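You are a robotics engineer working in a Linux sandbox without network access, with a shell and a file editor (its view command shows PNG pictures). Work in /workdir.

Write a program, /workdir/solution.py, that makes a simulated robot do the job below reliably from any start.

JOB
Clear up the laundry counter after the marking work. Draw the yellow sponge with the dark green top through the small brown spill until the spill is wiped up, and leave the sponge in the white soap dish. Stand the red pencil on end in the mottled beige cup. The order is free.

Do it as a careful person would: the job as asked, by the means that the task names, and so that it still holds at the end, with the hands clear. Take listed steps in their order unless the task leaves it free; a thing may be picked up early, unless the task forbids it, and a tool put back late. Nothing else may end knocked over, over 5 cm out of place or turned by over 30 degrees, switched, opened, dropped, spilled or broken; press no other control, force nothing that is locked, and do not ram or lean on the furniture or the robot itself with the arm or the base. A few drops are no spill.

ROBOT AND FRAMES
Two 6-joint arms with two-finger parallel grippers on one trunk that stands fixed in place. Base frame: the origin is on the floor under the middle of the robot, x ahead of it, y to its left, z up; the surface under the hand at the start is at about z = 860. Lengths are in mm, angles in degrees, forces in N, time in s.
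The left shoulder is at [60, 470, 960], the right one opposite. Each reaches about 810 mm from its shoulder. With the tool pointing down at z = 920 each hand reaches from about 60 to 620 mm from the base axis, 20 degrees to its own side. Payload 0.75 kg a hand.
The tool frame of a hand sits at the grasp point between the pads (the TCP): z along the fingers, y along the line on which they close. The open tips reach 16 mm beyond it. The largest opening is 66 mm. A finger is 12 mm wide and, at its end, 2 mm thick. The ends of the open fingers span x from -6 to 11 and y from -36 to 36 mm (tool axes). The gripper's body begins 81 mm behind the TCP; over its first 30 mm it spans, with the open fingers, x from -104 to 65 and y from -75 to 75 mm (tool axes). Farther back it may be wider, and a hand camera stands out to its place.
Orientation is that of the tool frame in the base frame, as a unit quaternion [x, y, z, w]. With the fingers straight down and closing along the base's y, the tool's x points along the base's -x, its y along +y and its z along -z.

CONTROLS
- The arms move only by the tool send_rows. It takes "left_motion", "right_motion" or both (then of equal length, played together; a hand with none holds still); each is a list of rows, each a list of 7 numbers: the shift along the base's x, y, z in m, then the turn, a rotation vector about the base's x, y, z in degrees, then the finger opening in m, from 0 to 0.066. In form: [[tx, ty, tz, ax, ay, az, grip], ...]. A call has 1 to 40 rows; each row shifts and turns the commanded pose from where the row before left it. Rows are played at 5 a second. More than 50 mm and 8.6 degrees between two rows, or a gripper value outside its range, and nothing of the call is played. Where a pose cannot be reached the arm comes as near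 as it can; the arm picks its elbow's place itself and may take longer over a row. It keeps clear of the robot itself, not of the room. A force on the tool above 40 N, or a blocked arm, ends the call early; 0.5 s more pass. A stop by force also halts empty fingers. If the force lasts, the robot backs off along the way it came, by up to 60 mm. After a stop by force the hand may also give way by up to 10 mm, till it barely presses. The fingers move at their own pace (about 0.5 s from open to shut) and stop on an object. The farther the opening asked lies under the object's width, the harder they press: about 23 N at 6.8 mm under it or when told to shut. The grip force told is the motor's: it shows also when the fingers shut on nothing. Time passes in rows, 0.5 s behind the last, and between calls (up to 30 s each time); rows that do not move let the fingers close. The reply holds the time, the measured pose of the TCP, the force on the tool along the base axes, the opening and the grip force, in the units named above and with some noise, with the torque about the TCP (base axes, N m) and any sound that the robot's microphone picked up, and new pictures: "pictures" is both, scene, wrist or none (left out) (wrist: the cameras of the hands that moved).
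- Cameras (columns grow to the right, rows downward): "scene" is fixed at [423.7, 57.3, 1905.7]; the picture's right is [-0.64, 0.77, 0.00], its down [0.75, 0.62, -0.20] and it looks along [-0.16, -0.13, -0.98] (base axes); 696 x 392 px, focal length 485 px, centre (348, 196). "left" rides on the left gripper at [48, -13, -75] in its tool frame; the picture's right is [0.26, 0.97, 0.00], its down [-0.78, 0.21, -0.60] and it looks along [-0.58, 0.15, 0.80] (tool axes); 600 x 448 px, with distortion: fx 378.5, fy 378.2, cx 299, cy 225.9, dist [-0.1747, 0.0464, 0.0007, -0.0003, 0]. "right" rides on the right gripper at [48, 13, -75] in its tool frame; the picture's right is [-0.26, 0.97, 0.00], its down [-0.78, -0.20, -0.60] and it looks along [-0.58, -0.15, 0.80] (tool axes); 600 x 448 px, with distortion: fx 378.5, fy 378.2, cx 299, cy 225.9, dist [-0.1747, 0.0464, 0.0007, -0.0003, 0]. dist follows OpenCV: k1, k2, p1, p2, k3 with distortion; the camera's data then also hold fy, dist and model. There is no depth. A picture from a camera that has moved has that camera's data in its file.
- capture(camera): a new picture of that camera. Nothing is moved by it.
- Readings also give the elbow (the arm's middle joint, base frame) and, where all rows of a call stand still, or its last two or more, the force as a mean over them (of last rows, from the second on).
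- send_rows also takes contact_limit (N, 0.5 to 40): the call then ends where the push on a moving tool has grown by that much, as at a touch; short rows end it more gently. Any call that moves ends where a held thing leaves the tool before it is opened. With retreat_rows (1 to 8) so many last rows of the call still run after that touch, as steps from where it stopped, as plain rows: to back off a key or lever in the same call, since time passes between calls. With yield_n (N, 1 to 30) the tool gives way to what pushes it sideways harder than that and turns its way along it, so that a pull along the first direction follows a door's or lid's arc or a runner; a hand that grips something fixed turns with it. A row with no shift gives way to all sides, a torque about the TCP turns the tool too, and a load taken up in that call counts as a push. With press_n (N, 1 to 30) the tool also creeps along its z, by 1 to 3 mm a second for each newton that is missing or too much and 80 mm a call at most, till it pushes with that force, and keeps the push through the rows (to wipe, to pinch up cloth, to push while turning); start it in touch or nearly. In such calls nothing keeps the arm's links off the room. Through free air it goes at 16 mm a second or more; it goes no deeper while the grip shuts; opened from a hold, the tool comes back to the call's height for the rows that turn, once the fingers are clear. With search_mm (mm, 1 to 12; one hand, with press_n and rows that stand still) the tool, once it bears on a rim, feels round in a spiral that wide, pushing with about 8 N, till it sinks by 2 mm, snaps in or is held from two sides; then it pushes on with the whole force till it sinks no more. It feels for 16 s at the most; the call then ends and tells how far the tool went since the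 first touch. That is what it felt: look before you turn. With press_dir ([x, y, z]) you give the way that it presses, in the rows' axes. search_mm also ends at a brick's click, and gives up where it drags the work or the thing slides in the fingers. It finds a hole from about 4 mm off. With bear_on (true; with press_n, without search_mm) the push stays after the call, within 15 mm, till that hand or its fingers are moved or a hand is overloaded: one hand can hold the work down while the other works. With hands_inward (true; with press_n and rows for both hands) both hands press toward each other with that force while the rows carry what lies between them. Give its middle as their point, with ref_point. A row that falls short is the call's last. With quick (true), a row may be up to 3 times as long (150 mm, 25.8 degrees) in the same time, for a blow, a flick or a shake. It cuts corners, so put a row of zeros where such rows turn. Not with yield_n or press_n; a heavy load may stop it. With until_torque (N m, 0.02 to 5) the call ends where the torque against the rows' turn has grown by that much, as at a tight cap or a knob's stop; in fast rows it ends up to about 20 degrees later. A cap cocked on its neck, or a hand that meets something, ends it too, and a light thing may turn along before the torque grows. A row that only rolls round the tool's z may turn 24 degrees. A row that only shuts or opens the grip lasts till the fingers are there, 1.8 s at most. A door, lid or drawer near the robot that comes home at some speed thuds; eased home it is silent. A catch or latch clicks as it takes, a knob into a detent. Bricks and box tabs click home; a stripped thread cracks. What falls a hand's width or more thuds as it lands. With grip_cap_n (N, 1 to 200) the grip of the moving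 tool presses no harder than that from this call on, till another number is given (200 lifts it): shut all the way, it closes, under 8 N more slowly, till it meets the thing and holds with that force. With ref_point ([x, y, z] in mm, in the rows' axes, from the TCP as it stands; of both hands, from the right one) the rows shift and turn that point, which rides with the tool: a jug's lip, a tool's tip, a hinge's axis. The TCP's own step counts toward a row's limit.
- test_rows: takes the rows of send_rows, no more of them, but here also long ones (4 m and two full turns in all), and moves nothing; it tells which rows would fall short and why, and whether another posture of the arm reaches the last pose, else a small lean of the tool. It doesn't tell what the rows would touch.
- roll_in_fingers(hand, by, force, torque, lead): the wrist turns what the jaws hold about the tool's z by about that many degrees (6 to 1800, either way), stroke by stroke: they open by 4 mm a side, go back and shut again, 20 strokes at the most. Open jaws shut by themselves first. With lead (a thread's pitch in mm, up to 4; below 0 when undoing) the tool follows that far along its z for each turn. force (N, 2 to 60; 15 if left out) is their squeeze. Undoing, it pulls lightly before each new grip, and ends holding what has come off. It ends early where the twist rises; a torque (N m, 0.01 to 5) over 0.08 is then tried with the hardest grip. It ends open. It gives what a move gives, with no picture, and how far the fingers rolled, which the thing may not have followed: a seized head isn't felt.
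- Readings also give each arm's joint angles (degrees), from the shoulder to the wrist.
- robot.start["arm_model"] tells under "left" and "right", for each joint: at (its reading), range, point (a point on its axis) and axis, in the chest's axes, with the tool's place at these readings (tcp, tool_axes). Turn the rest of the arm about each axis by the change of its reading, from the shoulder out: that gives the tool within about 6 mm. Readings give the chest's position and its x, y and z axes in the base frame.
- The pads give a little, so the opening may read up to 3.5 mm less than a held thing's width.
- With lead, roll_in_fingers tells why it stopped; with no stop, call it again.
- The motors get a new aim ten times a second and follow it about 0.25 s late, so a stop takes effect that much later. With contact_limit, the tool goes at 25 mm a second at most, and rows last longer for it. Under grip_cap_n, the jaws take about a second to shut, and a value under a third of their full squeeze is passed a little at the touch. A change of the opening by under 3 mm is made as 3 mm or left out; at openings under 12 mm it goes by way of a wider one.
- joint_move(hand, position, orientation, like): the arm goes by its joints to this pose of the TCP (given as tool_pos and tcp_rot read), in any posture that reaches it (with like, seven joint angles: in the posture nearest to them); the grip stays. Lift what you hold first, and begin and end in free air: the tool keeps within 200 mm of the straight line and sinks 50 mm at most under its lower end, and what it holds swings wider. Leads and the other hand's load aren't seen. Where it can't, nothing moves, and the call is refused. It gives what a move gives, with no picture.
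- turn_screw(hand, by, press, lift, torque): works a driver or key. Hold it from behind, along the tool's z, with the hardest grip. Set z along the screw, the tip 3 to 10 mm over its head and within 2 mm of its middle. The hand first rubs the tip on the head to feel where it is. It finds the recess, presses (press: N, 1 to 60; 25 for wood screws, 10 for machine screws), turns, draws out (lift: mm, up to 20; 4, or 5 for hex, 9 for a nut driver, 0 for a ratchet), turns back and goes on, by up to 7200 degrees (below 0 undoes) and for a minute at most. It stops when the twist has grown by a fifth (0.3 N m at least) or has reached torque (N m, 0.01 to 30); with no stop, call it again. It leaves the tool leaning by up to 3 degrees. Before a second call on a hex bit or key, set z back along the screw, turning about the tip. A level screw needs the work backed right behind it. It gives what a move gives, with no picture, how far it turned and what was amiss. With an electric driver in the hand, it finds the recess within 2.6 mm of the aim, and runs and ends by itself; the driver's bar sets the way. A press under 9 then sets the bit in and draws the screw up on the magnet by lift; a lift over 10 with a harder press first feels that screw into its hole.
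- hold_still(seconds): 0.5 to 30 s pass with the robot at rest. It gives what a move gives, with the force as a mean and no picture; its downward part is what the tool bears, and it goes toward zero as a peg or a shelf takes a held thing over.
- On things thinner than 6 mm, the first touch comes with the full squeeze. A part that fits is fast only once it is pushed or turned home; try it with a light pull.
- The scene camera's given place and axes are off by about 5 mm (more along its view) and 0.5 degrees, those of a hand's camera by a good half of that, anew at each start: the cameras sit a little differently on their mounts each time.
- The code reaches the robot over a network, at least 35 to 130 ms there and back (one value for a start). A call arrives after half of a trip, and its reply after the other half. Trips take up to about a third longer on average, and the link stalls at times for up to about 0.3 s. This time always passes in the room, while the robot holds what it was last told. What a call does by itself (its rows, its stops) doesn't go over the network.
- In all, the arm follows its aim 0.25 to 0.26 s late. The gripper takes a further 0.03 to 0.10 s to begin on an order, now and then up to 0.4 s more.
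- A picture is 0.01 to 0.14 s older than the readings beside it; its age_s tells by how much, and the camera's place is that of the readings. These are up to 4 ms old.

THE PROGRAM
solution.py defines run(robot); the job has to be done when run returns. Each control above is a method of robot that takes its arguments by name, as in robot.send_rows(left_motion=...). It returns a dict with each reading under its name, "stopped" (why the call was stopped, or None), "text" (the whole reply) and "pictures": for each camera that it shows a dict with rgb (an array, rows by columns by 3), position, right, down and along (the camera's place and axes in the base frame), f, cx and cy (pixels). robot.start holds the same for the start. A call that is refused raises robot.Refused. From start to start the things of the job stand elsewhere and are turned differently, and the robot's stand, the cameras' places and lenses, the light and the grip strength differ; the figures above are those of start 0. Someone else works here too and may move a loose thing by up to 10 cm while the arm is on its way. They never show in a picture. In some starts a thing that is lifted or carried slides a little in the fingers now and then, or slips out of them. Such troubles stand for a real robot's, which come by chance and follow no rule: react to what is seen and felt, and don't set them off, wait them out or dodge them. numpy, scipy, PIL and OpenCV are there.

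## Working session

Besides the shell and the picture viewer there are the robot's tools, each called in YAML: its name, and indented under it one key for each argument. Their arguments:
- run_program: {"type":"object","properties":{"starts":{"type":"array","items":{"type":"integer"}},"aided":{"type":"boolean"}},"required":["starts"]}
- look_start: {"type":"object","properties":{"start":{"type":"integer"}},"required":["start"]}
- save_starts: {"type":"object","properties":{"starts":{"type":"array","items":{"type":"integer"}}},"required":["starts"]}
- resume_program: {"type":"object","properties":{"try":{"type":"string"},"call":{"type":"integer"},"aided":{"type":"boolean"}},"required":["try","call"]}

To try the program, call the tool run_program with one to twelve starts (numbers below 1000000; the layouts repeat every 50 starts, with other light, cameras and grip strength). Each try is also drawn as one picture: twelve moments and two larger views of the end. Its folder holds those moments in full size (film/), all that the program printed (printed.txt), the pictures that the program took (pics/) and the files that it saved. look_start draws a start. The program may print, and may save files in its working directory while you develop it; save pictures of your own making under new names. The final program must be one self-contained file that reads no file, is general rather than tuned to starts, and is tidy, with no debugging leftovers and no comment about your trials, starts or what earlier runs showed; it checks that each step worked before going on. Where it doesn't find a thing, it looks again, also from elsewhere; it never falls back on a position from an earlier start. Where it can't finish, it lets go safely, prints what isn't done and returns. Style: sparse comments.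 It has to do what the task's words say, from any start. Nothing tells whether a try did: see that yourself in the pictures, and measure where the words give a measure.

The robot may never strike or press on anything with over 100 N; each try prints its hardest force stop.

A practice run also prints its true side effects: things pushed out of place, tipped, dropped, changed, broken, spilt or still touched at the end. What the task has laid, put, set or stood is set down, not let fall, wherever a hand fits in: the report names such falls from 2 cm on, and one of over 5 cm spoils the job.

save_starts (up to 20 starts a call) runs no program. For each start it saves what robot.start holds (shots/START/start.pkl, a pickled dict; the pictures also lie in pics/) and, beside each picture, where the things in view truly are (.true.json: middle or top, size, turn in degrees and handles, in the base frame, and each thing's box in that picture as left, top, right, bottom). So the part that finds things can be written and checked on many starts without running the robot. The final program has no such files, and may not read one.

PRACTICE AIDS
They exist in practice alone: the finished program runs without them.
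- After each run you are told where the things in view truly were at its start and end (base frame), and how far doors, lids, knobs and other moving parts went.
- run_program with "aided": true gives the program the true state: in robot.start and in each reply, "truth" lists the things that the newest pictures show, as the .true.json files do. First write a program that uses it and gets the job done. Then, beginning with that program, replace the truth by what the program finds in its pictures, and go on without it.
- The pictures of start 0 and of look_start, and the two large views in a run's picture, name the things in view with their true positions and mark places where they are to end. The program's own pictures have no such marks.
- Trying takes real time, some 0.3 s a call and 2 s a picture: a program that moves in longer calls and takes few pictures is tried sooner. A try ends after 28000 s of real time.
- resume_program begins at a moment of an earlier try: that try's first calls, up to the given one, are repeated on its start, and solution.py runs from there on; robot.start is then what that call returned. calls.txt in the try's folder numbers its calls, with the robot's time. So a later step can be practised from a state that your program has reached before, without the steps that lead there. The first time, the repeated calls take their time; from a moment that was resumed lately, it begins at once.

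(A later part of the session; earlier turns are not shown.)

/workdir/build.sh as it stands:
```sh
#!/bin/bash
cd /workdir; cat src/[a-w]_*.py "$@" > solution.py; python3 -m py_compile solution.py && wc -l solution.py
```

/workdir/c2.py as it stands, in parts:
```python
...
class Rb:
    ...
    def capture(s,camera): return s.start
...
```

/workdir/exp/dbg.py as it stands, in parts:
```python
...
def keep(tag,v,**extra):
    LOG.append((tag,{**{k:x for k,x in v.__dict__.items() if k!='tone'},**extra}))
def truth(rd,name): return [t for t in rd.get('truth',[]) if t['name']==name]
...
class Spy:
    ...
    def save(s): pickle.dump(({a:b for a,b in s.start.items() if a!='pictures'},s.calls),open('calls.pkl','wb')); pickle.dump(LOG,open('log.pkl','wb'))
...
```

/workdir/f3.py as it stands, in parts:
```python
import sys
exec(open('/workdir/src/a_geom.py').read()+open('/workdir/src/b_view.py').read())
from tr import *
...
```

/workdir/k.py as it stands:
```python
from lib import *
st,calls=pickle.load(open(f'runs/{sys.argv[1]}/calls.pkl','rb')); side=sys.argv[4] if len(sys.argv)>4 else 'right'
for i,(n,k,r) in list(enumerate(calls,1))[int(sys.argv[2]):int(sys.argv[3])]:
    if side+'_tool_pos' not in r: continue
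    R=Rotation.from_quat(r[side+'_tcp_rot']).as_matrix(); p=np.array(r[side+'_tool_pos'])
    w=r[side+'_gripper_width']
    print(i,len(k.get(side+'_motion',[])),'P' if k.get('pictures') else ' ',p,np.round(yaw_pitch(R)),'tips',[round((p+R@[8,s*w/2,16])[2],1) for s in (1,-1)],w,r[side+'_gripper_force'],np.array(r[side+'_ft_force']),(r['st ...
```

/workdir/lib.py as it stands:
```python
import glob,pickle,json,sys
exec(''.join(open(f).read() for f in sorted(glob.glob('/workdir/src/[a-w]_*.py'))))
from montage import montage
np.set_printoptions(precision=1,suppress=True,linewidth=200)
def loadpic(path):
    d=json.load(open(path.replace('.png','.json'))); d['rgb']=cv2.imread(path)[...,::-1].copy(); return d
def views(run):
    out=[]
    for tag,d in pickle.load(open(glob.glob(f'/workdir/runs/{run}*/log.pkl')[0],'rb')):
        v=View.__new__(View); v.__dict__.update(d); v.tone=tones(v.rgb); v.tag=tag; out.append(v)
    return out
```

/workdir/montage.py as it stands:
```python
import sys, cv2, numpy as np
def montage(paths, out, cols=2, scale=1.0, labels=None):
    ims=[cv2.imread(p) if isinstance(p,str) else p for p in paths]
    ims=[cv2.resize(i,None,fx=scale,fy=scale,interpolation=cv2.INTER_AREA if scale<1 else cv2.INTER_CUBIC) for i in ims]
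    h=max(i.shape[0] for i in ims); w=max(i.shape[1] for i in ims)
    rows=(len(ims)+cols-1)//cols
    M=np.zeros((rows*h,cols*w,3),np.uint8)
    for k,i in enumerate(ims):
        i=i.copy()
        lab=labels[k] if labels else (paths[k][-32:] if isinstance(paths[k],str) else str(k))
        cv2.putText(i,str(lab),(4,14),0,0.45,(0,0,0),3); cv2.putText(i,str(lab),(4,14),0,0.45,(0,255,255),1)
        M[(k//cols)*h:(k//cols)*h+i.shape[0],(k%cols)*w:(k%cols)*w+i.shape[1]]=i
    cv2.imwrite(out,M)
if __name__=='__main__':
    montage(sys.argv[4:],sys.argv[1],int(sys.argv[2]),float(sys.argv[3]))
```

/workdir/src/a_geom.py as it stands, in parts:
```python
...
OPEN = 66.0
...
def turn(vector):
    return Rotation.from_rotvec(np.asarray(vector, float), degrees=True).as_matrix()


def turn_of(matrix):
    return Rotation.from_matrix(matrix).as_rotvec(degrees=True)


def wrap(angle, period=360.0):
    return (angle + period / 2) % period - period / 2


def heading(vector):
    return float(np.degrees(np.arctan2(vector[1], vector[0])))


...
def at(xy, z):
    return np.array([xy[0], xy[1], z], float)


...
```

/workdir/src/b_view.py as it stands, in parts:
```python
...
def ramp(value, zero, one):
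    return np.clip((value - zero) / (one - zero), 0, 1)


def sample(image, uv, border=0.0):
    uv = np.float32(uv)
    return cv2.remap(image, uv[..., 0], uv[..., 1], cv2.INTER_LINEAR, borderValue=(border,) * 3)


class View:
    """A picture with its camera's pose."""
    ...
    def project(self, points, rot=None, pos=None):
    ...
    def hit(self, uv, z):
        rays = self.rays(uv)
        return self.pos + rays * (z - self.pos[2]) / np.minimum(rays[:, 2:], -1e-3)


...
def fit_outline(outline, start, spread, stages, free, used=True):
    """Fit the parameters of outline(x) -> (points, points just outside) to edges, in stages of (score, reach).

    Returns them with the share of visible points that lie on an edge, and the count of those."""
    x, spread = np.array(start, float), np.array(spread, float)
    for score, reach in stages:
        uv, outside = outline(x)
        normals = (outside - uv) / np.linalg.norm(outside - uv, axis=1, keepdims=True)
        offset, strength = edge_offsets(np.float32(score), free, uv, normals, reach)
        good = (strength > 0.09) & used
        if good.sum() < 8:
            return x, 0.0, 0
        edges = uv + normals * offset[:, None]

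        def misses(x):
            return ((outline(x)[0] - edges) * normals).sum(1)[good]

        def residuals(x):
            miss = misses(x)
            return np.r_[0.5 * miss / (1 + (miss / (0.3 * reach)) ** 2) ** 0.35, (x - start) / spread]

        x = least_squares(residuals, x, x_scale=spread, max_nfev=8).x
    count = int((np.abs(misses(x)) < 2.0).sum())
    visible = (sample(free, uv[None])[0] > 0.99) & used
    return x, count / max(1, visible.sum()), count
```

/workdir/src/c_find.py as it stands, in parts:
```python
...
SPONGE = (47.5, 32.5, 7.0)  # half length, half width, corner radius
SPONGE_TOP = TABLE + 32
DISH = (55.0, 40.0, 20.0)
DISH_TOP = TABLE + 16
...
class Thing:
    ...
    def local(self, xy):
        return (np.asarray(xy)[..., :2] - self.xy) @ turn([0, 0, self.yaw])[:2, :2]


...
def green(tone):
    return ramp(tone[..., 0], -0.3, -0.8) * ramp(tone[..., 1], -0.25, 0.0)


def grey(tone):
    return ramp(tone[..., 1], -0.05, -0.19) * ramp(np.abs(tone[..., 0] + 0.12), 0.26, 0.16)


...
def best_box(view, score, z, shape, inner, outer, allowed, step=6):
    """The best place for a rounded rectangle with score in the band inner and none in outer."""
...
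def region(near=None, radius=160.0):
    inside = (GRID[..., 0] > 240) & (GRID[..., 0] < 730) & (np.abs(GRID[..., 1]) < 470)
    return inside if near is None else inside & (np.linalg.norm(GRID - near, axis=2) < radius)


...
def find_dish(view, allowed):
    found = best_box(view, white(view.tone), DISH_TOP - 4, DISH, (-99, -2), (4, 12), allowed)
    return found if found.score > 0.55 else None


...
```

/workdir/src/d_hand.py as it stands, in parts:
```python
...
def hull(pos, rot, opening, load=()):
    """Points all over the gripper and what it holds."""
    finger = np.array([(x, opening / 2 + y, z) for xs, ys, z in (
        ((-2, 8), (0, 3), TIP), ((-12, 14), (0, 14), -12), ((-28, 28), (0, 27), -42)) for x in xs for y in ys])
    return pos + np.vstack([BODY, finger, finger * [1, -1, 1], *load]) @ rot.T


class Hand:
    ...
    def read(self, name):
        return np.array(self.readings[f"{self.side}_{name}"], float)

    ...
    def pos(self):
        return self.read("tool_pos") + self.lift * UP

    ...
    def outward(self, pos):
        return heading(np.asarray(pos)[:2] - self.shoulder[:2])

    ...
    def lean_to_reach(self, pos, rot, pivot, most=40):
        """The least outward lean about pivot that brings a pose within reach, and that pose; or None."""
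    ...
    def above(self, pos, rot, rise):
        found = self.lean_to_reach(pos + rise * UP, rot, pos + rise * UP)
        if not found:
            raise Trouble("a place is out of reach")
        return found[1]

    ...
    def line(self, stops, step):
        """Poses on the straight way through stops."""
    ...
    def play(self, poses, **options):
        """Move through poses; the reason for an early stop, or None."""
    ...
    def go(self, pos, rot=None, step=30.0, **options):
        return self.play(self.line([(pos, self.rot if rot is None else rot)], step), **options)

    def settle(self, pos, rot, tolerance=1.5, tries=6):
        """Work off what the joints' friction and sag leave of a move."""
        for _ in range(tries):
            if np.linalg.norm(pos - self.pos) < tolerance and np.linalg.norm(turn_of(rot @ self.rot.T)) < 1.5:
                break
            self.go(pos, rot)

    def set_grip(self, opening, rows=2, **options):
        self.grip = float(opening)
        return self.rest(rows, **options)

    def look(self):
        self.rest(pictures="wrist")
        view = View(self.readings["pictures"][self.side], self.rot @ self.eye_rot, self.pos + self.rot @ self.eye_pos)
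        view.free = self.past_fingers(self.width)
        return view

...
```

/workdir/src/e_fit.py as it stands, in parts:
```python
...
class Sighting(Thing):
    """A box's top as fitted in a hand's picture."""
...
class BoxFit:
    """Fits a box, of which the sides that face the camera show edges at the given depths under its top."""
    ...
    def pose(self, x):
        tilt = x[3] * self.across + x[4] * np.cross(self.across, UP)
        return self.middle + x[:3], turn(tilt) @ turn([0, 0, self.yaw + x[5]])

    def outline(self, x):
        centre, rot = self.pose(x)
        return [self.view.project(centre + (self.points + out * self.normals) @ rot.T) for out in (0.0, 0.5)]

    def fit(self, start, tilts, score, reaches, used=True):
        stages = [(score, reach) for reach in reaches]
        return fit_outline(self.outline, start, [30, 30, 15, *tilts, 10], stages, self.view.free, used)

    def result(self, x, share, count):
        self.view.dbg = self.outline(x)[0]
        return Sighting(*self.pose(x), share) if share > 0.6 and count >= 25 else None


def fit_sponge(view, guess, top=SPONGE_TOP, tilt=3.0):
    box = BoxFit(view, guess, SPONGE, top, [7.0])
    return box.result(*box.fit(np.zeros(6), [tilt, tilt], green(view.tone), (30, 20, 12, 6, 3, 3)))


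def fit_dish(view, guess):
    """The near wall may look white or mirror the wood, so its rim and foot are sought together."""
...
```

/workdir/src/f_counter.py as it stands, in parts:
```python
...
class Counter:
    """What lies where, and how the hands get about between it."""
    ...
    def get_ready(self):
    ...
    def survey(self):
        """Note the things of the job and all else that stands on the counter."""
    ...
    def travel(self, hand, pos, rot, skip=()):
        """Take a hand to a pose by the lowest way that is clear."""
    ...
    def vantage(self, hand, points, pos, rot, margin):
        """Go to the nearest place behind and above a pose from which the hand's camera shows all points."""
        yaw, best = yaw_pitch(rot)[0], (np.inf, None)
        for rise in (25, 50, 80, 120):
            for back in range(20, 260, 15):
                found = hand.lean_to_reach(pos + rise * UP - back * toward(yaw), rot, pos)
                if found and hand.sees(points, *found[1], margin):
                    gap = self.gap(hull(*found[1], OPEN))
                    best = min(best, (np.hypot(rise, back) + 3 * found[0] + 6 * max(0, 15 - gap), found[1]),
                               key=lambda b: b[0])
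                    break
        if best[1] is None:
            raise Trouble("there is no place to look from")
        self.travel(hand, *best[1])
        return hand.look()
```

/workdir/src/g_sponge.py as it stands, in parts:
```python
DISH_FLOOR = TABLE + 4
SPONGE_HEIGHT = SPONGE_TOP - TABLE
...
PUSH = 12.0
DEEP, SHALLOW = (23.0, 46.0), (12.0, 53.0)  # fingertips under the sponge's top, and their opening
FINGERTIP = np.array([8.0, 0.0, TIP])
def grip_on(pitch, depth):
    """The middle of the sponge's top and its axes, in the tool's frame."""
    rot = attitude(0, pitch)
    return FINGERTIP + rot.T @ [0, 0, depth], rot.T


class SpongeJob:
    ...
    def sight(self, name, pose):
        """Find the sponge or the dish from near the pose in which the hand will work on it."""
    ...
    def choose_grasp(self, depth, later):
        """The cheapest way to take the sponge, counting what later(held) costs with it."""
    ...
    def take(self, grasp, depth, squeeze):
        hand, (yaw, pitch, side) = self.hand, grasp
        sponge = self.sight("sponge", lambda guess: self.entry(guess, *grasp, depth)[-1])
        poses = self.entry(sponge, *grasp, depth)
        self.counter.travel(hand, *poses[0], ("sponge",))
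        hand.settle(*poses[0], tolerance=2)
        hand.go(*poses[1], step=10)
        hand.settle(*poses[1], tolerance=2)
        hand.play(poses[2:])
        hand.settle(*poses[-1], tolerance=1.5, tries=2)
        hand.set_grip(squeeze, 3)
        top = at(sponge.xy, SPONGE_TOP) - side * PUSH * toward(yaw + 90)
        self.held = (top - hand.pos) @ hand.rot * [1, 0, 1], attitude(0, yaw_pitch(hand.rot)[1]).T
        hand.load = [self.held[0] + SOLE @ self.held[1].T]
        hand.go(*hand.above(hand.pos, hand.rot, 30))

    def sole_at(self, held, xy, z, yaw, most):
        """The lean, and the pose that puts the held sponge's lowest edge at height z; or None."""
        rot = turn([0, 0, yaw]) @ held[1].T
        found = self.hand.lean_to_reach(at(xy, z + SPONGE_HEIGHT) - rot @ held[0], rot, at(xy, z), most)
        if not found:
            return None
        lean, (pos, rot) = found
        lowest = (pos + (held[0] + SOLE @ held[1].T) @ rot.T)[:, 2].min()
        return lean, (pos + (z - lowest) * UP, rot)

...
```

View /workdir/runs/014_start7/pics/013_right.png

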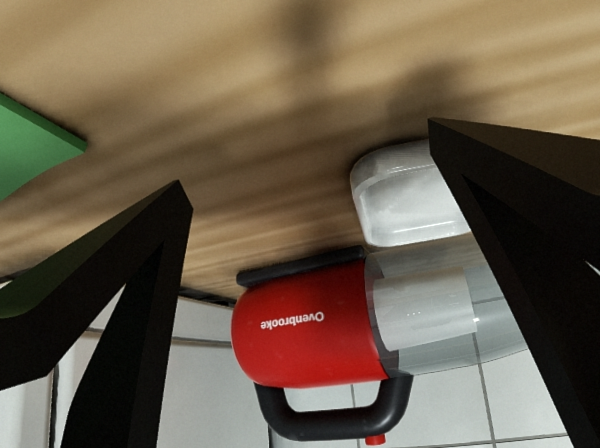

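```bash
cd /workdir && sed -i "s/\[round((p+R@\[8,s\*w\/2,16\])\[2\],1) for s in (1,-1)\]/np.array([(p+R@[8,s*w\/2,16])[2] for s in (1,-1)])/" k.py && python3 - <<'E'
p='/workdir/src/g_sponge.py'; s=open(p).read()
a=s.index("    def sole_at")
s=s[:a]+'''    def seating(self, dish, held, yaw):
        """The lean left at the end, and poses that dip the sponge's nearest corner in and draw it to the wall."""
        level = turn([0, 0, yaw])
        signs = np.sign((self.hand.shoulder[:2] - dish.xy) @ level[:2, :2])
        corner = np.r_[signs * [48, 33], -SPONGE_HEIGHT]
        poses = []
        for inward, rise, tilt in ((10, 30, 1), (10, 3, 1), (-8, 3, 1), (-6, 2, 0)):
            place = at(dish.xy, DISH_FLOOR + rise) + level @ np.r_[corner[:2] - signs * inward, 0]
            sponge = level @ turn(tilt * np.array([-14 * signs[1], 9 * signs[0], 0]))
            rot = sponge @ held[1].T
            found = self.hand.lean_to_reach(place - sponge @ corner - rot @ held[0], rot, place, 28)
            if not found:
                return None
            poses.append(found[1])
        return found[0], poses

    def dish_poses(self, dish, held):
        """The cost and the poses for setting the held sponge into the dish."""
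        best = (np.inf, None)
        for yaw in (dish.yaw, dish.yaw + 180):
            found = self.seating(dish, held, yaw)
            if found:
                gap = min(self.counter.gap(hull(*pose, OPEN), ("sponge", "dish")) for pose in found[1])
                cost = found[0] + 2 * max(0, 20 - gap) + 0.03 * abs(wrap(yaw - self.hand.outward(dish.xy)))
                best = min(best, (cost, found[1]), key=lambda b: b[0])
        return best
'''
s=s.replace('''        hand.set_grip(squeeze, 3)
        top =''','''        self.inview = hand.look()
        hand.set_grip(squeeze, 3)
        top =''')
s=s.replace("SHALLOW = (23.0, 46.0), (12.0, 53.0)","SHALLOW = (23.0, 46.0), (15.0, 51.0)")
open(p,'w').write(s)
p='/workdir/src/f_counter.py'; s=open(p).read()
s=s.replace("for rise in (25, 50, 80, 120):","for rise in (32, 55, 80, 120):")
open(p,'w').write(s)
E
cat > exp/e9.py <<'E'


def run(robot):
    robot=Spy(robot)
    try:
        C=Counter(robot); C.get_ready(); v=C.survey(); keep('scene',v); J=SpongeJob(C); R=C.right
        D0=truth(robot.start,'soap dish')[0]
        def lk(tag,quiet=False):
            w=R.look(); keep(tag,w,truth=R.readings.get('truth'),held=J.held,eye=(R.eye_pos,R.eye_rot),tool=(R.pos,R.rot))
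            T=R.readings.get('truth')+robot.capture(camera='scene').get('truth',[])
            t=truth({'truth':T},'sponge'); d=truth({'truth':T},'soap dish') or [D0]
            if t and not quiet:
                D=Thing(d[0]['centre'],d[0]['yaw']); c=np.array(t[0]['corners'])
                print(tag,R.read('gripper_force'),'in dish',D.local(t[0]['centre']),t[0]['centre'][2],'yaw',round(wrap(heading(c[1]-c[0])-D.yaw,90),1),'dish moved',np.subtract(d[0]['centre'],D0['centre'])[:2],d[0]['yaw']-D0['yaw'])
            return np.subtract(d[0]['centre'],D0['centre'])[:2],d[0]['yaw']-D0['yaw']
        grasp=J.choose_grasp(SHALLOW[0],lambda held:J.dish_poses(C.things['dish'],held)[0])
        held=grip_on(grasp[1],SHALLOW[0])
        dish=J.sight('dish',lambda g:J.dish_poses(g,held)[1][-1]); keep('dish',R.last,truth=R.readings['truth'],tool=(R.pos,R.rot))
        fix=R.tilt,R.lift; print('grasp',np.round(grasp),'cost',round(J.dish_poses(dish,held)[0]),'dish fix',turn_of(R.tilt),round(R.lift,1),dish.xy-D0['centre'][:2])
        J.take(grasp,*SHALLOW); keep('in',J.inview,eye=(R.eye_pos,R.eye_rot),held=J.held); lk('held',True)
        R.tilt,R.lift=fix; moved,spun=0,0
        for k,err in enumerate(([0,0],[5,5],[-5,-5],[0,0])):
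            poses=J.dish_poses(Thing(dish.xy+moved+err,dish.yaw+spun),J.held)[1]
            C.travel(R,*poses[0],('sponge','dish'))
            R.settle(*poses[0],tolerance=2,tries=3)
            R.go(*poses[1],step=8); R.settle(*poses[1],tolerance=2,tries=2)
            R.play(R.line(poses[2:],5)); R.settle(*poses[3],tolerance=2,tries=2); moved,spun=lk(f'down{err}')
            if k<3: R.go(*R.above(R.pos,R.rot,25))
        R.set_grip(OPEN,3); R.load=[]
        R.go(R.pos-25*R.rot[:,2],step=5); lk('up')
    finally: robot.save()
E
./build.sh exp/dbg.py exp/e9.py
```

```text
965 solution.py
```

run_program:
  starts: [4,24,12]
  aided: true

```text
start 4: the program ran to its end; ended at 88 s after 68 calls; force stops 0; side effects: bath sponge is still touched; picture: runs/015_start4/film.png
truly, at the start (base frame, mm): sponge middle [373.0, -117.0, 876.0]; soap dish middle [583.0, -133.0, 868.0], turned -62.0 degrees; eye pencil middle [306.0, 59.0, 864.0], turned -161.0 degrees; brush cup middle [329.0, 229.0, 905.0], turned 91.0 degrees; ultrasonic cleaner start button middle [521.0, 320.0, 909.0], slid to -0.0 (shut 0.0, open 4.0); green wiping cloth middle [412.0, -422.0, 863.0], its own corners [[313.0, -318.0, 863.0], [307.0, -516.0, 863.0], [506.0, -522.0, 864.0], [512.0, -325.0, 865.0]], 100% lying open
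truly, at the end (base frame, mm): sponge middle [580.0, -176.0, 890.0]; soap dish middle [576.0, -157.0, 868.0], turned -64.0 degrees; eye pencil middle [306.0, 59.0, 864.0], turned -161.0 degrees; brush cup middle [329.0, 229.0, 905.0], turned 91.0 degrees; hand vacuum middle [750.0, -209.0, 936.0], turned -90.0 degrees; hand vacuum power button middle [750.0, -289.0, 1012.0], slid to -0.0 (shut 0.0, open 2.0); battery charger middle [650.0, 100.0, 875.0], turned -90.0 degrees; battery charger spring contact middle [689.0, 89.0, 886.0], slid to -0.0 (shut 0.0, open 4.0); green wiping cloth middle [412.0, -422.0, 863.0], its own corners [[313.0, -318.0, 863.0], [307.0, -516.0, 863.0], [506.0, -522.0, 864.0], [512.0, -325.0, 865.0]], 100% lying open; battery charger spring contact middle [689.0, 110.0, 886.0], slid to -0.0 (shut 0.0, open 4.0); mixing cup middle [420.0, 600.0, 903.0], turned -90.0 degrees; battery charger spring contact middle [689.0, 131.0, 886.0], slid to -0.0 (shut 0.0, open 4.0); battery charger cord middle [820.0, 135.0, 891.0]; ultrasonic cleaner start button middle [521.0, 320.0, 909.0], slid to -0.0 (shut 0.0, open 4.0); ultrasonic cleaner lid middle [608.0, 360.0, 984.0], turned to -0.0 degrees (shut 0.0, open 105.0)
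truly, parts that move: ultrasonic cleaner start button slides from 0 (shut) to 4 (open) mm: -0 at the start, -0 to -0 on the way, -0 at the end; ultrasonic cleaner lid turns from 0 (shut) to 105 (open) degrees: -0 at the start, -0 to -0 on the way, -0 at the end; towel warmer door turns from 0 (shut) to 110 (open) degrees: 0 at the start, 0 to 0 on the way, 0 at the end; hand vacuum power button slides from 0 (shut) to 2 (open) mm: -0 at the start, -0 to -0 on the way, -0 at the end; mending chest top drawer slides from 0 (shut) to 420 (open) mm: 0 at the start, 0 to 0 on the way, 0 at the end; battery charger spring contact slides from 0 (shut) to 4 (open) mm: -0 at the start, -0 to -0 on the way, -0 at the end
grasp [72. 32. -1.] cost 15 dish fix [-0.4  1.9 -0. ] 2.0 [-0.3  4. ]
down[0, 0] 3.5 in dish [ 3.4 -6.3] 887.0 yaw -1.8 dish moved [ 0. -7.] 0.0
down[5, 5] 3.3 in dish [1.8 1.3] 887.0 yaw 1.2 dish moved [ -1. -13.] -1.0
down[-5, -5] 3.5 in dish [ 4.5 -6.7] 890.0 yaw 1.0 dish moved [ -4. -22.] -2.0
down[0, 0] 3.3 in dish [ 9.3 -5.9] 886.0 yaw -2.2 dish moved [ -5. -23.] -1.0
up 0.1 in dish [18.8 -4.7] 890.0 yaw -2.9 dish moved [ -7. -24.] -2.0

start 24: the program crashed; ended at 37 s after 17 calls; force stops 0; side effects: bath sponge is still touched; bath sponge was laid on the spill, not wiped over it; picture: runs/015_start24/film.png
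truly, at the start (base frame, mm): sponge middle [386.0, -20.0, 876.0]; soap dish middle [667.0, -138.0, 868.0], turned -26.0 degrees; eye pencil middle [404.0, 133.0, 864.0], turned 148.0 degrees; brush cup middle [410.0, 253.0, 905.0], turned -22.0 degrees; ultrasonic cleaner start button middle [571.0, 320.0, 909.0], slid to -0.0 (shut 0.0, open 4.0); ultrasonic cleaner lid middle [658.0, 360.0, 984.0], turned to -0.0 degrees (shut 0.0, open 105.0)
truly, at the end (base frame, mm): sponge middle [388.0, -14.0, 876.0]; soap dish middle [667.0, -138.0, 868.0], turned -26.0 degrees; eye pencil middle [404.0, 133.0, 864.0], turned 148.0 degrees; brush cup middle [410.0, 253.0, 905.0], turned -22.0 degrees; battery charger middle [700.0, 100.0, 875.0], turned -90.0 degrees; mixing cup middle [470.0, 600.0, 903.0], turned -90.0 degrees; green wiping cloth middle [462.0, -422.0, 863.0], its own corners [[363.0, -318.0, 863.0], [357.0, -516.0, 863.0], [556.0, -522.0, 864.0], [562.0, -325.0, 865.0]], 100% lying open; battery charger spring contact middle [739.0, 110.0, 886.0], slid to -0.0 (shut 0.0, open 4.0); ultrasonic cleaner start button middle [571.0, 320.0, 909.0], slid to -0.0 (shut 0.0, open 4.0); cleaning cupboard right door middle [379.0, -149.0, 464.0], turned to 0.0 degrees (shut 0.0, open 100.0)
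truly, parts that move: ultrasonic cleaner start button slides from 0 (shut) to 4 (open) mm: -0 at the start, -0 to -0 on the way, -0 at the end; ultrasonic cleaner lid turns from 0 (shut) to 105 (open) degrees: -0 at the start, -0 to -0 on the way, -0 at the end; towel warmer door turns from 0 (shut) to 110 (open) degrees: 0 at the start, 0 to 0 on the way, 0 at the end; hand vacuum power button slides from 0 (shut) to 2 (open) mm: -0 at the start, -0 to -0 on the way, -0 at the end; cleaning cupboard right door turns from 0 (shut) to 100 (open) degrees: 0 at the start, 0 to 0 on the way, 0 at the end; battery charger spring contact slides from 0 (shut) to 4 (open) mm: -0 at the start, -0 to -0 on the way, -0 at the end
grasp [72. 40.  1.] cost 14 dish fix [-0.2  3.3 -0.1] -5.1 [2.5 7.5]
Traceback (most recent call last):
  File "solution.py", line 954, in run
    J.take(grasp,*SHALLOW); keep('in',J.inview,eye=(R.eye_pos,R.eye_rot),held=J.held); lk('held',True)
    ~~~~~~^^^^^^^^^^^^^^^^
  File "solution.py", line 867, in take
    sponge = self.sight("sponge", lambda guess: self.entry(guess, *grasp, depth)[-1])
  File "solution.py", line 825, in sight
    raise Trouble(f"the {name} is not where it was")
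<run_path>.Trouble: the sponge is not where it was

start 12: the program crashed; ended at 29 s after 15 calls; force stops 0; side effects: bath sponge was laid on the spill, not wiped over it; picture: runs/015_start12/film.png
truly, at the start (base frame, mm): sponge middle [378.0, -141.0, 876.0]; soap dish middle [595.0, -360.0, 868.0], turned -141.0 degrees; eye pencil middle [353.0, 46.0, 864.0], turned 22.0 degrees; brush cup middle [367.0, 225.0, 905.0], turned -106.0 degrees; ultrasonic cleaner start button middle [521.0, 270.0, 909.0], slid to -0.0 (shut 0.0, open 4.0); ultrasonic cleaner lid middle [608.0, 310.0, 984.0], turned to -0.0 degrees (shut 0.0, open 105.0)
truly, at the end (base frame, mm): sponge middle [378.0, -141.0, 876.0]; soap dish middle [595.0, -360.0, 868.0], turned -141.0 degrees; eye pencil middle [353.0, 46.0, 864.0], turned 22.0 degrees; brush cup middle [367.0, 225.0, 905.0], turned -106.0 degrees; mixing cup middle [420.0, 550.0, 903.0], turned -90.0 degrees; battery charger middle [650.0, 50.0, 875.0], turned -90.0 degrees; green wiping cloth middle [412.0, -472.0, 863.0], its own corners [[313.0, -368.0, 863.0], [307.0, -566.0, 863.0], [506.0, -572.0, 864.0], [512.0, -375.0, 865.0]], 100% lying open; ultrasonic cleaner lid middle [608.0, 310.0, 984.0], turned to -0.0 degrees (shut 0.0, open 105.0)
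truly, parts that move: ultrasonic cleaner start button slides from 0 (shut) to 4 (open) mm: -0 at the start, -0 to -0 on the way, -0 at the end; ultrasonic cleaner lid turns from 0 (shut) to 105 (open) degrees: -0 at the start, -0 to -0 on the way, -0 at the end; towel warmer door turns from 0 (shut) to 110 (open) degrees: 0 at the start, 0 to 0 on the way, 0 at the end; hand vacuum power button slides from 0 (shut) to 2 (open) mm: -0 at the start, -0 to -0 on the way, -0 at the end; mending chest top drawer slides from 0 (shut) to 420 (open) mm: 0 at the start, 0 to 0 on the way, 0 at the end
grasp [330.  32.  -1.] cost 1 dish fix [ 3.7 -0.3 -0. ] 2.5 [-0.   8.5]
Traceback (most recent call last):
  File "solution.py", line 954, in run
    J.take(grasp,*SHALLOW); keep('in',J.inview,eye=(R.eye_pos,R.eye_rot),held=J.held); lk('held',True)
    ~~~~~~^^^^^^^^^^^^^^^^
  File "solution.py", line 867, in take
    sponge = self.sight("sponge", lambda guess: self.entry(guess, *grasp, depth)[-1])
  File "solution.py", line 825, in sight
    raise Trouble(f"the {name} is not where it was")
<run_path>.Trouble: the sponge is not where it was
```

```bash
cd /workdir && python3 - <<'E'
from lib import *
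ims=[];L=[]
for run in ('015_start24','015_start12'):
    for f in sorted(glob.glob(f'runs/{run}/pics/*_right.png'))[-2:]: ims.append(cv2.imread(f)); L.append(run+f[-14:])
for v in views('015_start4'):
    if v.tag in('in','held','down[0, 0]','up'): ims.append(v.rgb[...,::-1].copy()); L.append(v.tag)
montage(ims[:6]+ims[-2:],'tmp/m.png',4,0.7,L[:6]+L[-2:])
E
python3 k.py 015_start24 11 18
```

```text
12 2   [552.3 -90.1 946.3] [-24.  51.] tips [937.3 923.2] 66.0 0.0 [17.5 22.5 -1.2] 
13 1 P [552.5 -90.2 946.6] [-24.  51.] tips [937.6 923.5] 66.0 0.0 [15.3 20.3 -1.2] 
14 29   [ 372.9 -103.4  937.8] [72. 41.] tips [919.8 921.2] 66.0 0.1 [2.7 0.8 6.4] 
15 1 P [ 373.1 -103.8  937.2] [72. 41.] tips [919.2 920.5] 66.0 0.1 [1.8 0.9 6.2] 
16 3   [384.7 -49.4 897.7] [73. 42.] tips [880.5 880.4] 66.0 0.1 [-10.  -11.5   6. ] 
17 1 P [384.9 -48.5 897.3] [73. 42.] tips [880.1 880. ] 66.0 0.0 [ -9.3 -11.7   4.8] 
```

View /workdir/tmp/m.png

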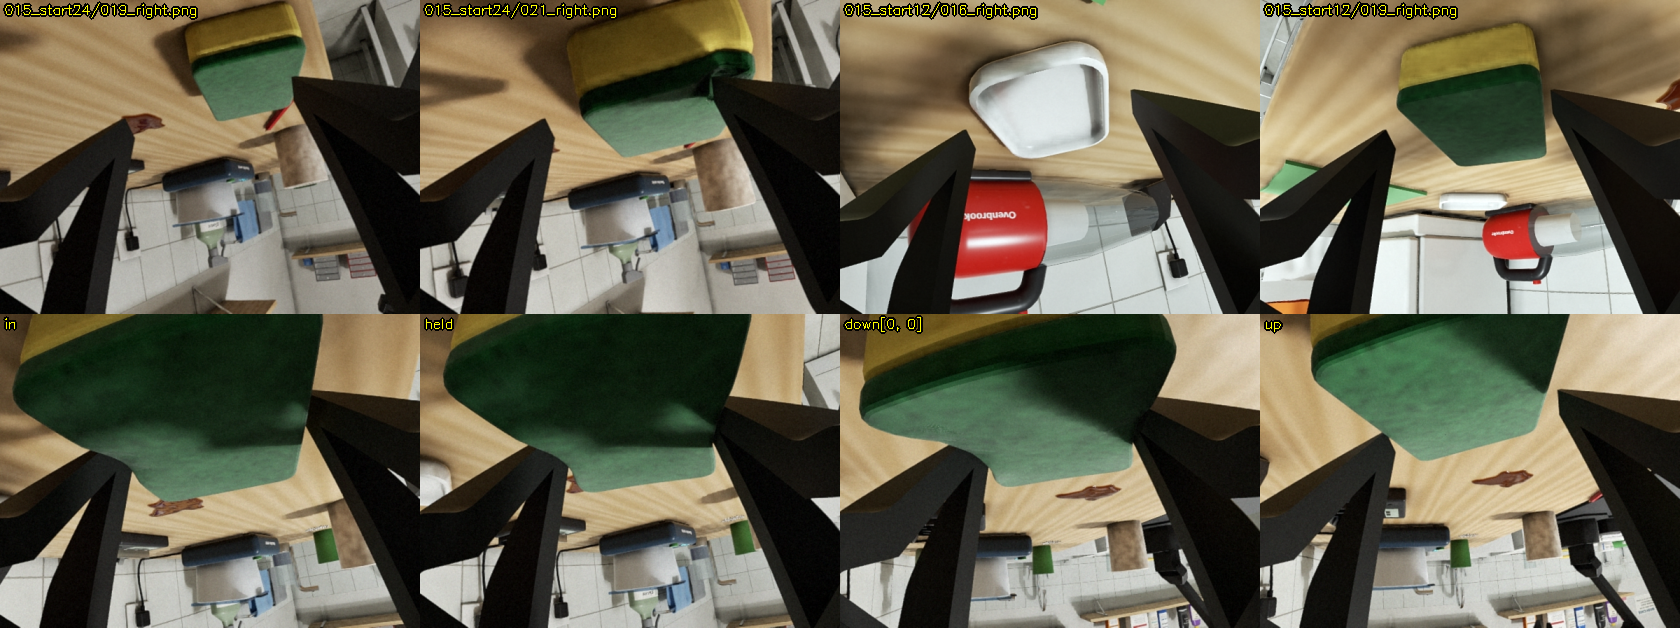

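```bash
cd /workdir && cat > a7.py <<'E'
from lib import *
ims=[];L=[]
for f,g in (('runs/015_start24/pics/019_right.png',Thing((386,-20),72)),('runs/015_start12/pics/019_right.png',Thing((378,-141),152))):
    v=View(loadpic(f)); sc=green(v.tone)
    r=best_box(v,sc,SPONGE_TOP,SPONGE,(-99,-2),(4,12),region(g.xy)); print('rough',r.xy,r.yaw,r.score)
    for q in (r,g):
        s=fit_sponge(v,q); print(s and (s.centre,s.tilt,s.yaw,s.score))
        im=v.rgb[...,::-1].copy()
        for u in v.dbg: cv2.circle(im,tuple(np.int32(u*16)),24,(255,0,255),-1,16,4)
        ims.append(im)
    ims.append(cv2.cvtColor(np.uint8(sc*255),cv2.COLOR_GRAY2BGR))
montage(ims,'tmp/m.png',3,0.7,['']*6)
E
python3 a7.py
```

```text
rough [370. -40.] 72.0 0.2690776586532593
(array([381.3,  -8.2, 878.6]), array([-2. , -0.4,  0. ]), 71.53287601785249, 0.86)
(array([381.4,  -8.2, 878.6]), array([-1.9, -0.4,  0. ]), 71.52791773734904, 0.87)
rough [ 382. -132.] 150.0 0.5159483551979065
(array([ 388. , -134.6,  897.3]), array([ 1.2, -3.6,  0.1]), 154.25489645520477, 0.97)
(array([ 388.1, -134.7,  897.2]), array([ 1.3, -3.7,  0.1]), 154.25644513285687, 0.98)
```

View /workdir/tmp/m.png

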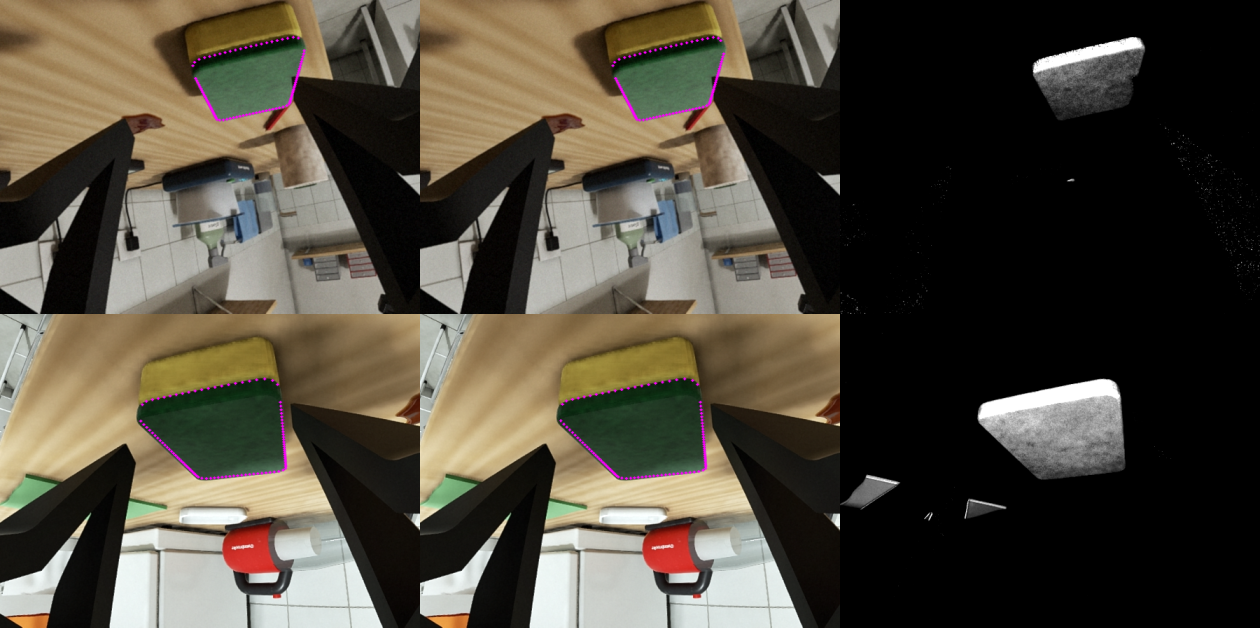

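```bash
cd /workdir && cat > a8.py <<'E'
from lib import *
ims=[]
for run in '012_start3 012_start4 013_start4 013_start7 013_start24 014_start4 014_start12 014_start24 015_start4 015_start12'.split():
  for v in views(run):
    if v.tag=='dish':
        g=find_dish(v,region()); f=g and fit_dish(v,g)
        if not f: continue
        # profile across the near wall, as depth under the rim
        sgn=np.sign((v.pos-f.centre)@f.rot[:,0]); ys=np.arange(-18,19,2.); ds=np.arange(-8,22,.25)
        P=np.array([[f.centre+f.rot@[sgn*55,y,-d] for y in ys] for d in ds]); uv=v.project(P)
        if uv[...,1].min()<-12: continue
        blue=v.tone[...,2]-v.tone[...,1]; p=sample(blue,uv).mean(1); fall=p[:-4]-p[4:]; dd=ds[2:-2]
        pk=[(dd[i],round(float(fall[i]),2)) for i in range(1,len(fall)-1) if fall[i]>0.05 and fall[i]==fall[max(0,i-6):i+7].max()]
        el=np.degrees(np.arctan2(v.pos[2]-868,np.linalg.norm(v.pos[:2]-P[0,9,:2])))
        print(run,round(el),[(float(a),b) for a,b in pk])
        ims.append(cv2.resize(sample(np.float32(v.rgb[...,::-1]),uv).astype(np.uint8),(80,360)))
cv2.imwrite('tmp/m.png',np.hstack(ims))
for run in ('014_start24','014_start12','014_start4'):
  for v in views(run):
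    if v.tag=='sponge':
        uv=v.dbg; c=uv.mean(0); far=uv[np.argmax(uv[:,1])]; 
        print(run,[sample(v.tone,(c+(far-c)*k)[None,None])[0,0].round(2).tolist() for k in (0,.8,1.2)])
E
python3 a8.py | sed 's/0000000[0-9]*//g; s/9999999[0-9]*//g'
```

```text
012_start3 50 [(1.75, 0.22), (10.0, 0.15), (14.0, 1.34)]
012_start4 42 [(1.25, 0.39), (11.25, 0.24), (14.5, 1.43)]
013_start4 47 [(1.0, 0.36), (8.0, 0.13), (11.0, 0.25)]
013_start7 43 [(2.0, 0.12), (6.0, 0.06), (14.75, 0.95)]
013_start7 43 [(1.25, 0.12), (4.25, 0.06), (7.25, 0.06), (14.0, 0.95)]
013_start24 39 [(2.5, 0.05), (5.0, 0.06), (14.75, 0.61)]
013_start24 41 [(-0.25, 0.05), (2.0, 0.09), (11.75, 0.29), (14.75, 0.92)]
014_start4 50 [(1.25, 0.38), (8.75, 0.14), (11.5, 0.21), (14.25, 1.65)]
014_start12 45 [(12.5, 0.24), (14.5, 1.07)]
014_start24 30 [(-0.25, 0.15), (1.75, 0.12), (4.0, 0.1), (8.0, 0.17), (14.75, 0.86)]
015_start4 46 [(1.25, 0.43), (11.75, 0.34), (14.5, 1.74)]
015_start12 43 [(4.5, 0.07), (17.0, 1.11)]
014_start24 [[-0.5, -0.01, -0.25], [-0.38999998569488525, -0.10, -0.1], [-0.00, 0.00, 0.07]]
014_start12 [[-0.7300000190734863, 0.15000000596046448, -0.9599999785423279], [-0.4699999988079071, -0.01, -0.8600000143051147], [-0.05, -0.05, 0.23000000417232513]]
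014_start4 [[-0.7200000286102295, 0.11999999731779099, -0.36000001430511475], [-0.5099999904632568, -0.03, -0.1], [0.05999999865889549, 0.07999999821186066, -0.09000000357627869]]
```

View /workdir/tmp/m.png

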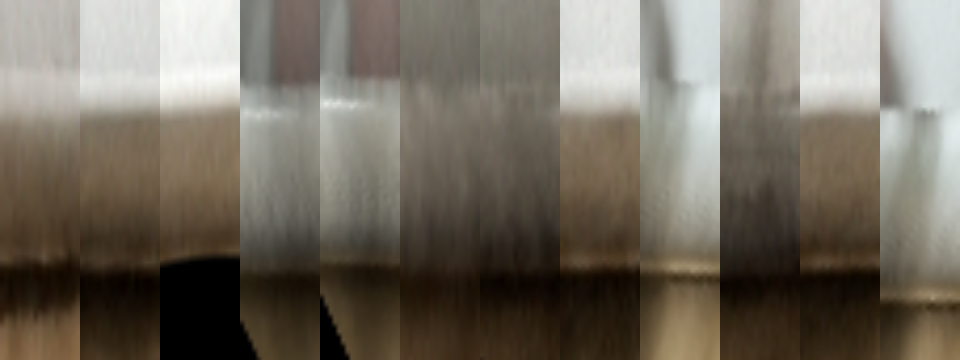

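```bash
cd /workdir && python3 - <<'E'
p='/workdir/src/b_view.py'; s=open(p).read()
s=s.replace("Returns them with the share of visible points that lie on an edge, and the count of those.","Returns them with the share of visible points that lie on an edge, and those edges' summed strength.")
s=s.replace('''        edges = uv + normals * offset[:, None]
''','''        edges, weight = uv + normals * offset[:, None], np.minimum(strength[good], 0.6)
''')
s=s.replace("return np.r_[0.5 * miss /","return np.r_[weight * miss /")
s=s.replace('''    count = int((np.abs(misses(x)) < 2.0).sum())
''','''    close = np.abs(misses(x)) < 2.0
''').replace("return x, count / max(1, visible.sum()), count","return x, close.sum() / max(1, visible.sum()), weight[close].sum()")
open(p,'w').write(s)

p='/workdir/src/c_find.py'; s=open(p).read()
s=s.replace('''def grey(tone):''','''def greenish(tone):
    """Green also where it is seen at a slant and looks pale."""
    return ramp(tone[..., 0] - 0.5 * np.minimum(tone[..., 1], 0), -0.13, -0.38)


def grey(tone):''')
open(p,'w').write(s)

p='/workdir/src/e_fit.py'; s=open(p).read()
a=s.index("    def result(self")
s=s[:a]+'''    def result(self, x, share, support):
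        self.view.dbg = self.outline(x)[0]
        return Sighting(*self.pose(x), share) if share > 0.7 and support > 20 else None


def rough_place(view, score, guess, shape, top):
    return best_box(view, score, top, shape, (-99, -2), (4, 12), region(guess.xy, 60))


def fit_sponge(view, guess, top=SPONGE_TOP, tilt=4.0):
    score = greenish(view.tone)
    box = BoxFit(view, rough_place(view, score, guess, SPONGE, top), SPONGE, top, [7.0])
    return box.result(*box.fit(np.zeros(6), [tilt, tilt], score, (40, 30, 20, 12, 6, 3, 3)))


def fit_dish(view, guess):
    """The near wall may look white or mirror the wood, so its rim and foot are sought together."""
    pale, blue = grey(view.tone), view.tone[..., 2] - view.tone[..., 1]
    box = BoxFit(view, rough_place(view, pale, guess, DISH, DISH_TOP), DISH, DISH_TOP, [1.0, 14.5])
    rough = box.fit(np.zeros(6), [1, 2], pale, (30, 20, 12, 6), box.far)[0]
    fits = []
    for tilt in np.arange(-7, 7.1, 1.4):
        x = box.fit(np.r_[rough[:3], tilt, rough[4:]], [0.05, 2], pale, (12, 5), box.far)[0]
        fits.append(box.fit(x, [4, 4], blue, (6, 4, 3)))
    return box.result(*max(fits, key=lambda fit: fit[2]))
'''
open(p,'w').write(s)
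E
cat > a9.py <<'E'
from lib import *
import time
ims=[];L=[]
for run in sys.argv[2:]:
  for v in views(run):
    if v.tag in sys.argv[1].split(','):
        T=[t for t in getattr(v,'truth',[]) if t['name']==('soap dish' if v.tag=='dish' else 'sponge')]
        g=Thing(T[0]['centre']) if T else Thing(v.hit([v.dbg.mean(0)],892)[0])
        t=time.time(); f=fit_dish(v,g) if v.tag=='dish' else fit_sponge(v,g,900,10) if v.tag in('back','up','check') else fit_sponge(v,g)
        print(run,v.tag,f and (f.centre-(T[0]['centre']*np.array([1,1,0]) if T else 0),f.tilt,round(f.yaw,1),round(float(f.score),2)),round(time.time()-t,1))
        im=v.rgb[:300,100:560,::-1].copy()
        for u in v.dbg: cv2.circle(im,tuple(np.int32((u-[100,0])*16)),20,(255,0,255),-1,16,4)
        ims.append(im); L.append(run)
montage(ims,'tmp/m.png',5,0.7,L)
E
python3 a9.py dish,sponge,back 012_start4 013_start7 014_start4 014_start12 014_start24 015_start4 015_start12 015_start24
```

```text
012_start4 dish (array([ -3.3,   8.4, 875.7]), array([2.7, 1.8, 0. ]), 116.7, 0.97) 1.2
012_start4 dish (array([ -0.8,   4.6, 876.8]), array([0.5, 2.5, 0. ]), 117.1, 0.99) 1.2
013_start7 dish (array([ -2. ,   6.8, 872.1]), array([ 0.9,  1.4, -0. ]), 170.4, 0.81) 1.2
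013_start7 dish (array([ -5.6,   5.4, 874.4]), array([ 0.9,  2.8, -0. ]), 170.2, 0.82) 1.2
013_start7 dish (array([ -7.3,   3. , 875.2]), array([0.5, 4.2, 0. ]), 170.1, 0.83) 1.2
013_start7 dish (array([ -6.2,   1.3, 876. ]), array([-0.1,  4.5,  0. ]), 170.1, 0.81) 1.2
013_start7 back None 0.6
014_start4 dish (array([ -0.4,   4.2, 875.7]), array([ 0.2,  0.1, -0. ]), 117.5, 0.95) 1.2
014_start4 sponge (array([ 372.9, -112.1,  893.6]), array([ 0. , -0.1, -0. ]), 71.6, 0.99) 0.7
014_start4 back (array([  0. ,   4.5, 895.5]), array([-0.2, -0.9,  0. ]), 118.9, 1.0) 0.7
014_start12 dish (array([ -1.3,   5.8, 877.3]), array([-0.3, -0.4, -0. ]), 40.1, 0.83) 1.2
014_start12 sponge (array([ 380.9, -131.8,  893.7]), array([-0.4,  0.5,  0. ]), 153.9, 0.97) 0.7
014_start12 back (array([  2.1,   8.5, 899.5]), array([-5.9,  5.1,  0.1]), 39.9, 0.99) 0.7
014_start24 dish (array([  2.9,   9.4, 876.1]), array([ 0.4, -0.6,  0. ]), 154.9, 0.85) 1.2
014_start24 sponge (array([381.4, -11.2, 893.8]), array([ 0.1, -0.6, -0. ]), 71.7, 0.98) 0.7
014_start24 back None 0.6
015_start4 dish (array([  1.6,   3.3, 878.6]), array([-0.8,  0.4, -0. ]), 116.6, 0.85) 1.2
015_start12 dish (array([ -1.4,   6. , 877.5]), array([-0.5, -0.5, -0. ]), 40.2, 0.84) 1.2
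015_start24 dish (array([  1.8,   7.1, 876.4]), array([-0.7,  0.8,  0. ]), 154.9, 0.9) 1.2
```

View /workdir/tmp/m.png

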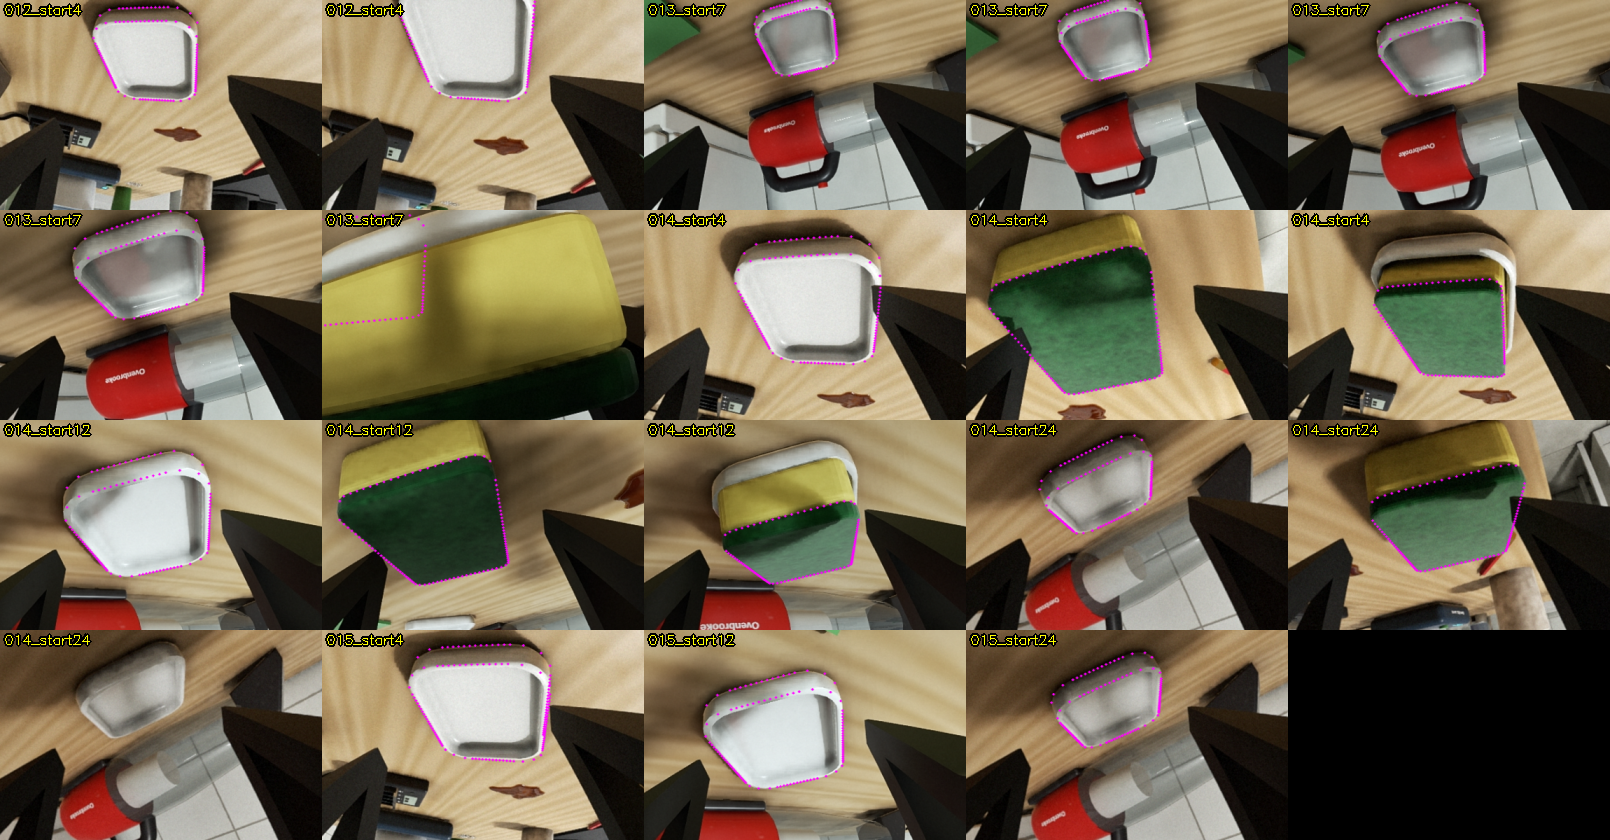

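```bash
cd /workdir && cat > a10.py <<'E'
from lib import *
ims=[];L=[]
for run in sys.argv[2:]:
  for v in views(run):
    if v.tag.split('[')[0] in sys.argv[1].split(','):
        ep,er=v.eye; v.rot,v.pos=er,ep; hp,hr=v.held
        v.rot,v.pos=hr.T@er,(ep-hp)@hr
        box=BoxFit(v,Thing((0,0),0),SPONGE,0,[7.]); f=box.result(*box.fit(np.zeros(6),[6,3],greenish(v.tone),(60,40,30,20,12,6,4)))
        x,sh,su=box.fit(np.zeros(6),[6,3],greenish(v.tone),(60,40,30,20,12,6,4))
        print(run,v.tag,x,round(sh,2),round(su))
        im=v.rgb[:320,:,::-1].copy()
        for u in v.dbg: cv2.circle(im,tuple(np.int32(u*16)),30,(255,0,255),-1,16,4)
        ims.append(im); L.append(run+v.tag)
montage(ims,'tmp/m.png',4,0.6,L)
E
python3 a10.py in,held,over,down,open 014_start4 014_start12 015_start4
```

```text
014_start4 held [-3.2 -0.4 -0.7 -0.3  1.5  0.4] 0.79 23
014_start4 over [-3.1 -0.5 -0.8 -0.3  1.3  0.7] 0.78 23
014_start4 down [ 0.5 -0.5 -1.7 -1.1  0.9 -0.6] 0.78 23
014_start4 open [  7.1  -2.8 -12.4   6.4  11.3   2.1] 0.68 35
014_start12 held [-7.1 -0.5 -0.9  0.1 -0.5 -1.7] 0.77 26
014_start12 over [-3.3 -7.3 -2.   0.7  1.6  5.2] 0.33 12
014_start12 down [-4.9 -0.   2.3  7.  -1.5 -0.6] 0.56 19
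014_start12 open [-4.3  0.1  5.7  7.5 -3.7 -0.9] 0.64 21
015_start4 in [-3.9 -3.   2.3 -0.3 -0.9  0.6] 0.83 32
015_start4 held [-3.2 -2.5 -1.2  1.3  2.9 -0.5] 0.4 12
015_start4 down[0, 0] [-3.3 -2.9 -0.7  1.5  3.5 -0.6] 0.61 19
015_start4 down[5, 5] [-10.7   2.4   0.8   0.3   1.9  -4.9] 0.25 7
015_start4 down[-5, -5] [-3.4 -2.3 -0.5  0.   5.7 -1.1] 0.58 18
015_start4 down[0, 0] [-2.3 -1.6  1.   7.8  2.5  1.2] 0.8 21
```

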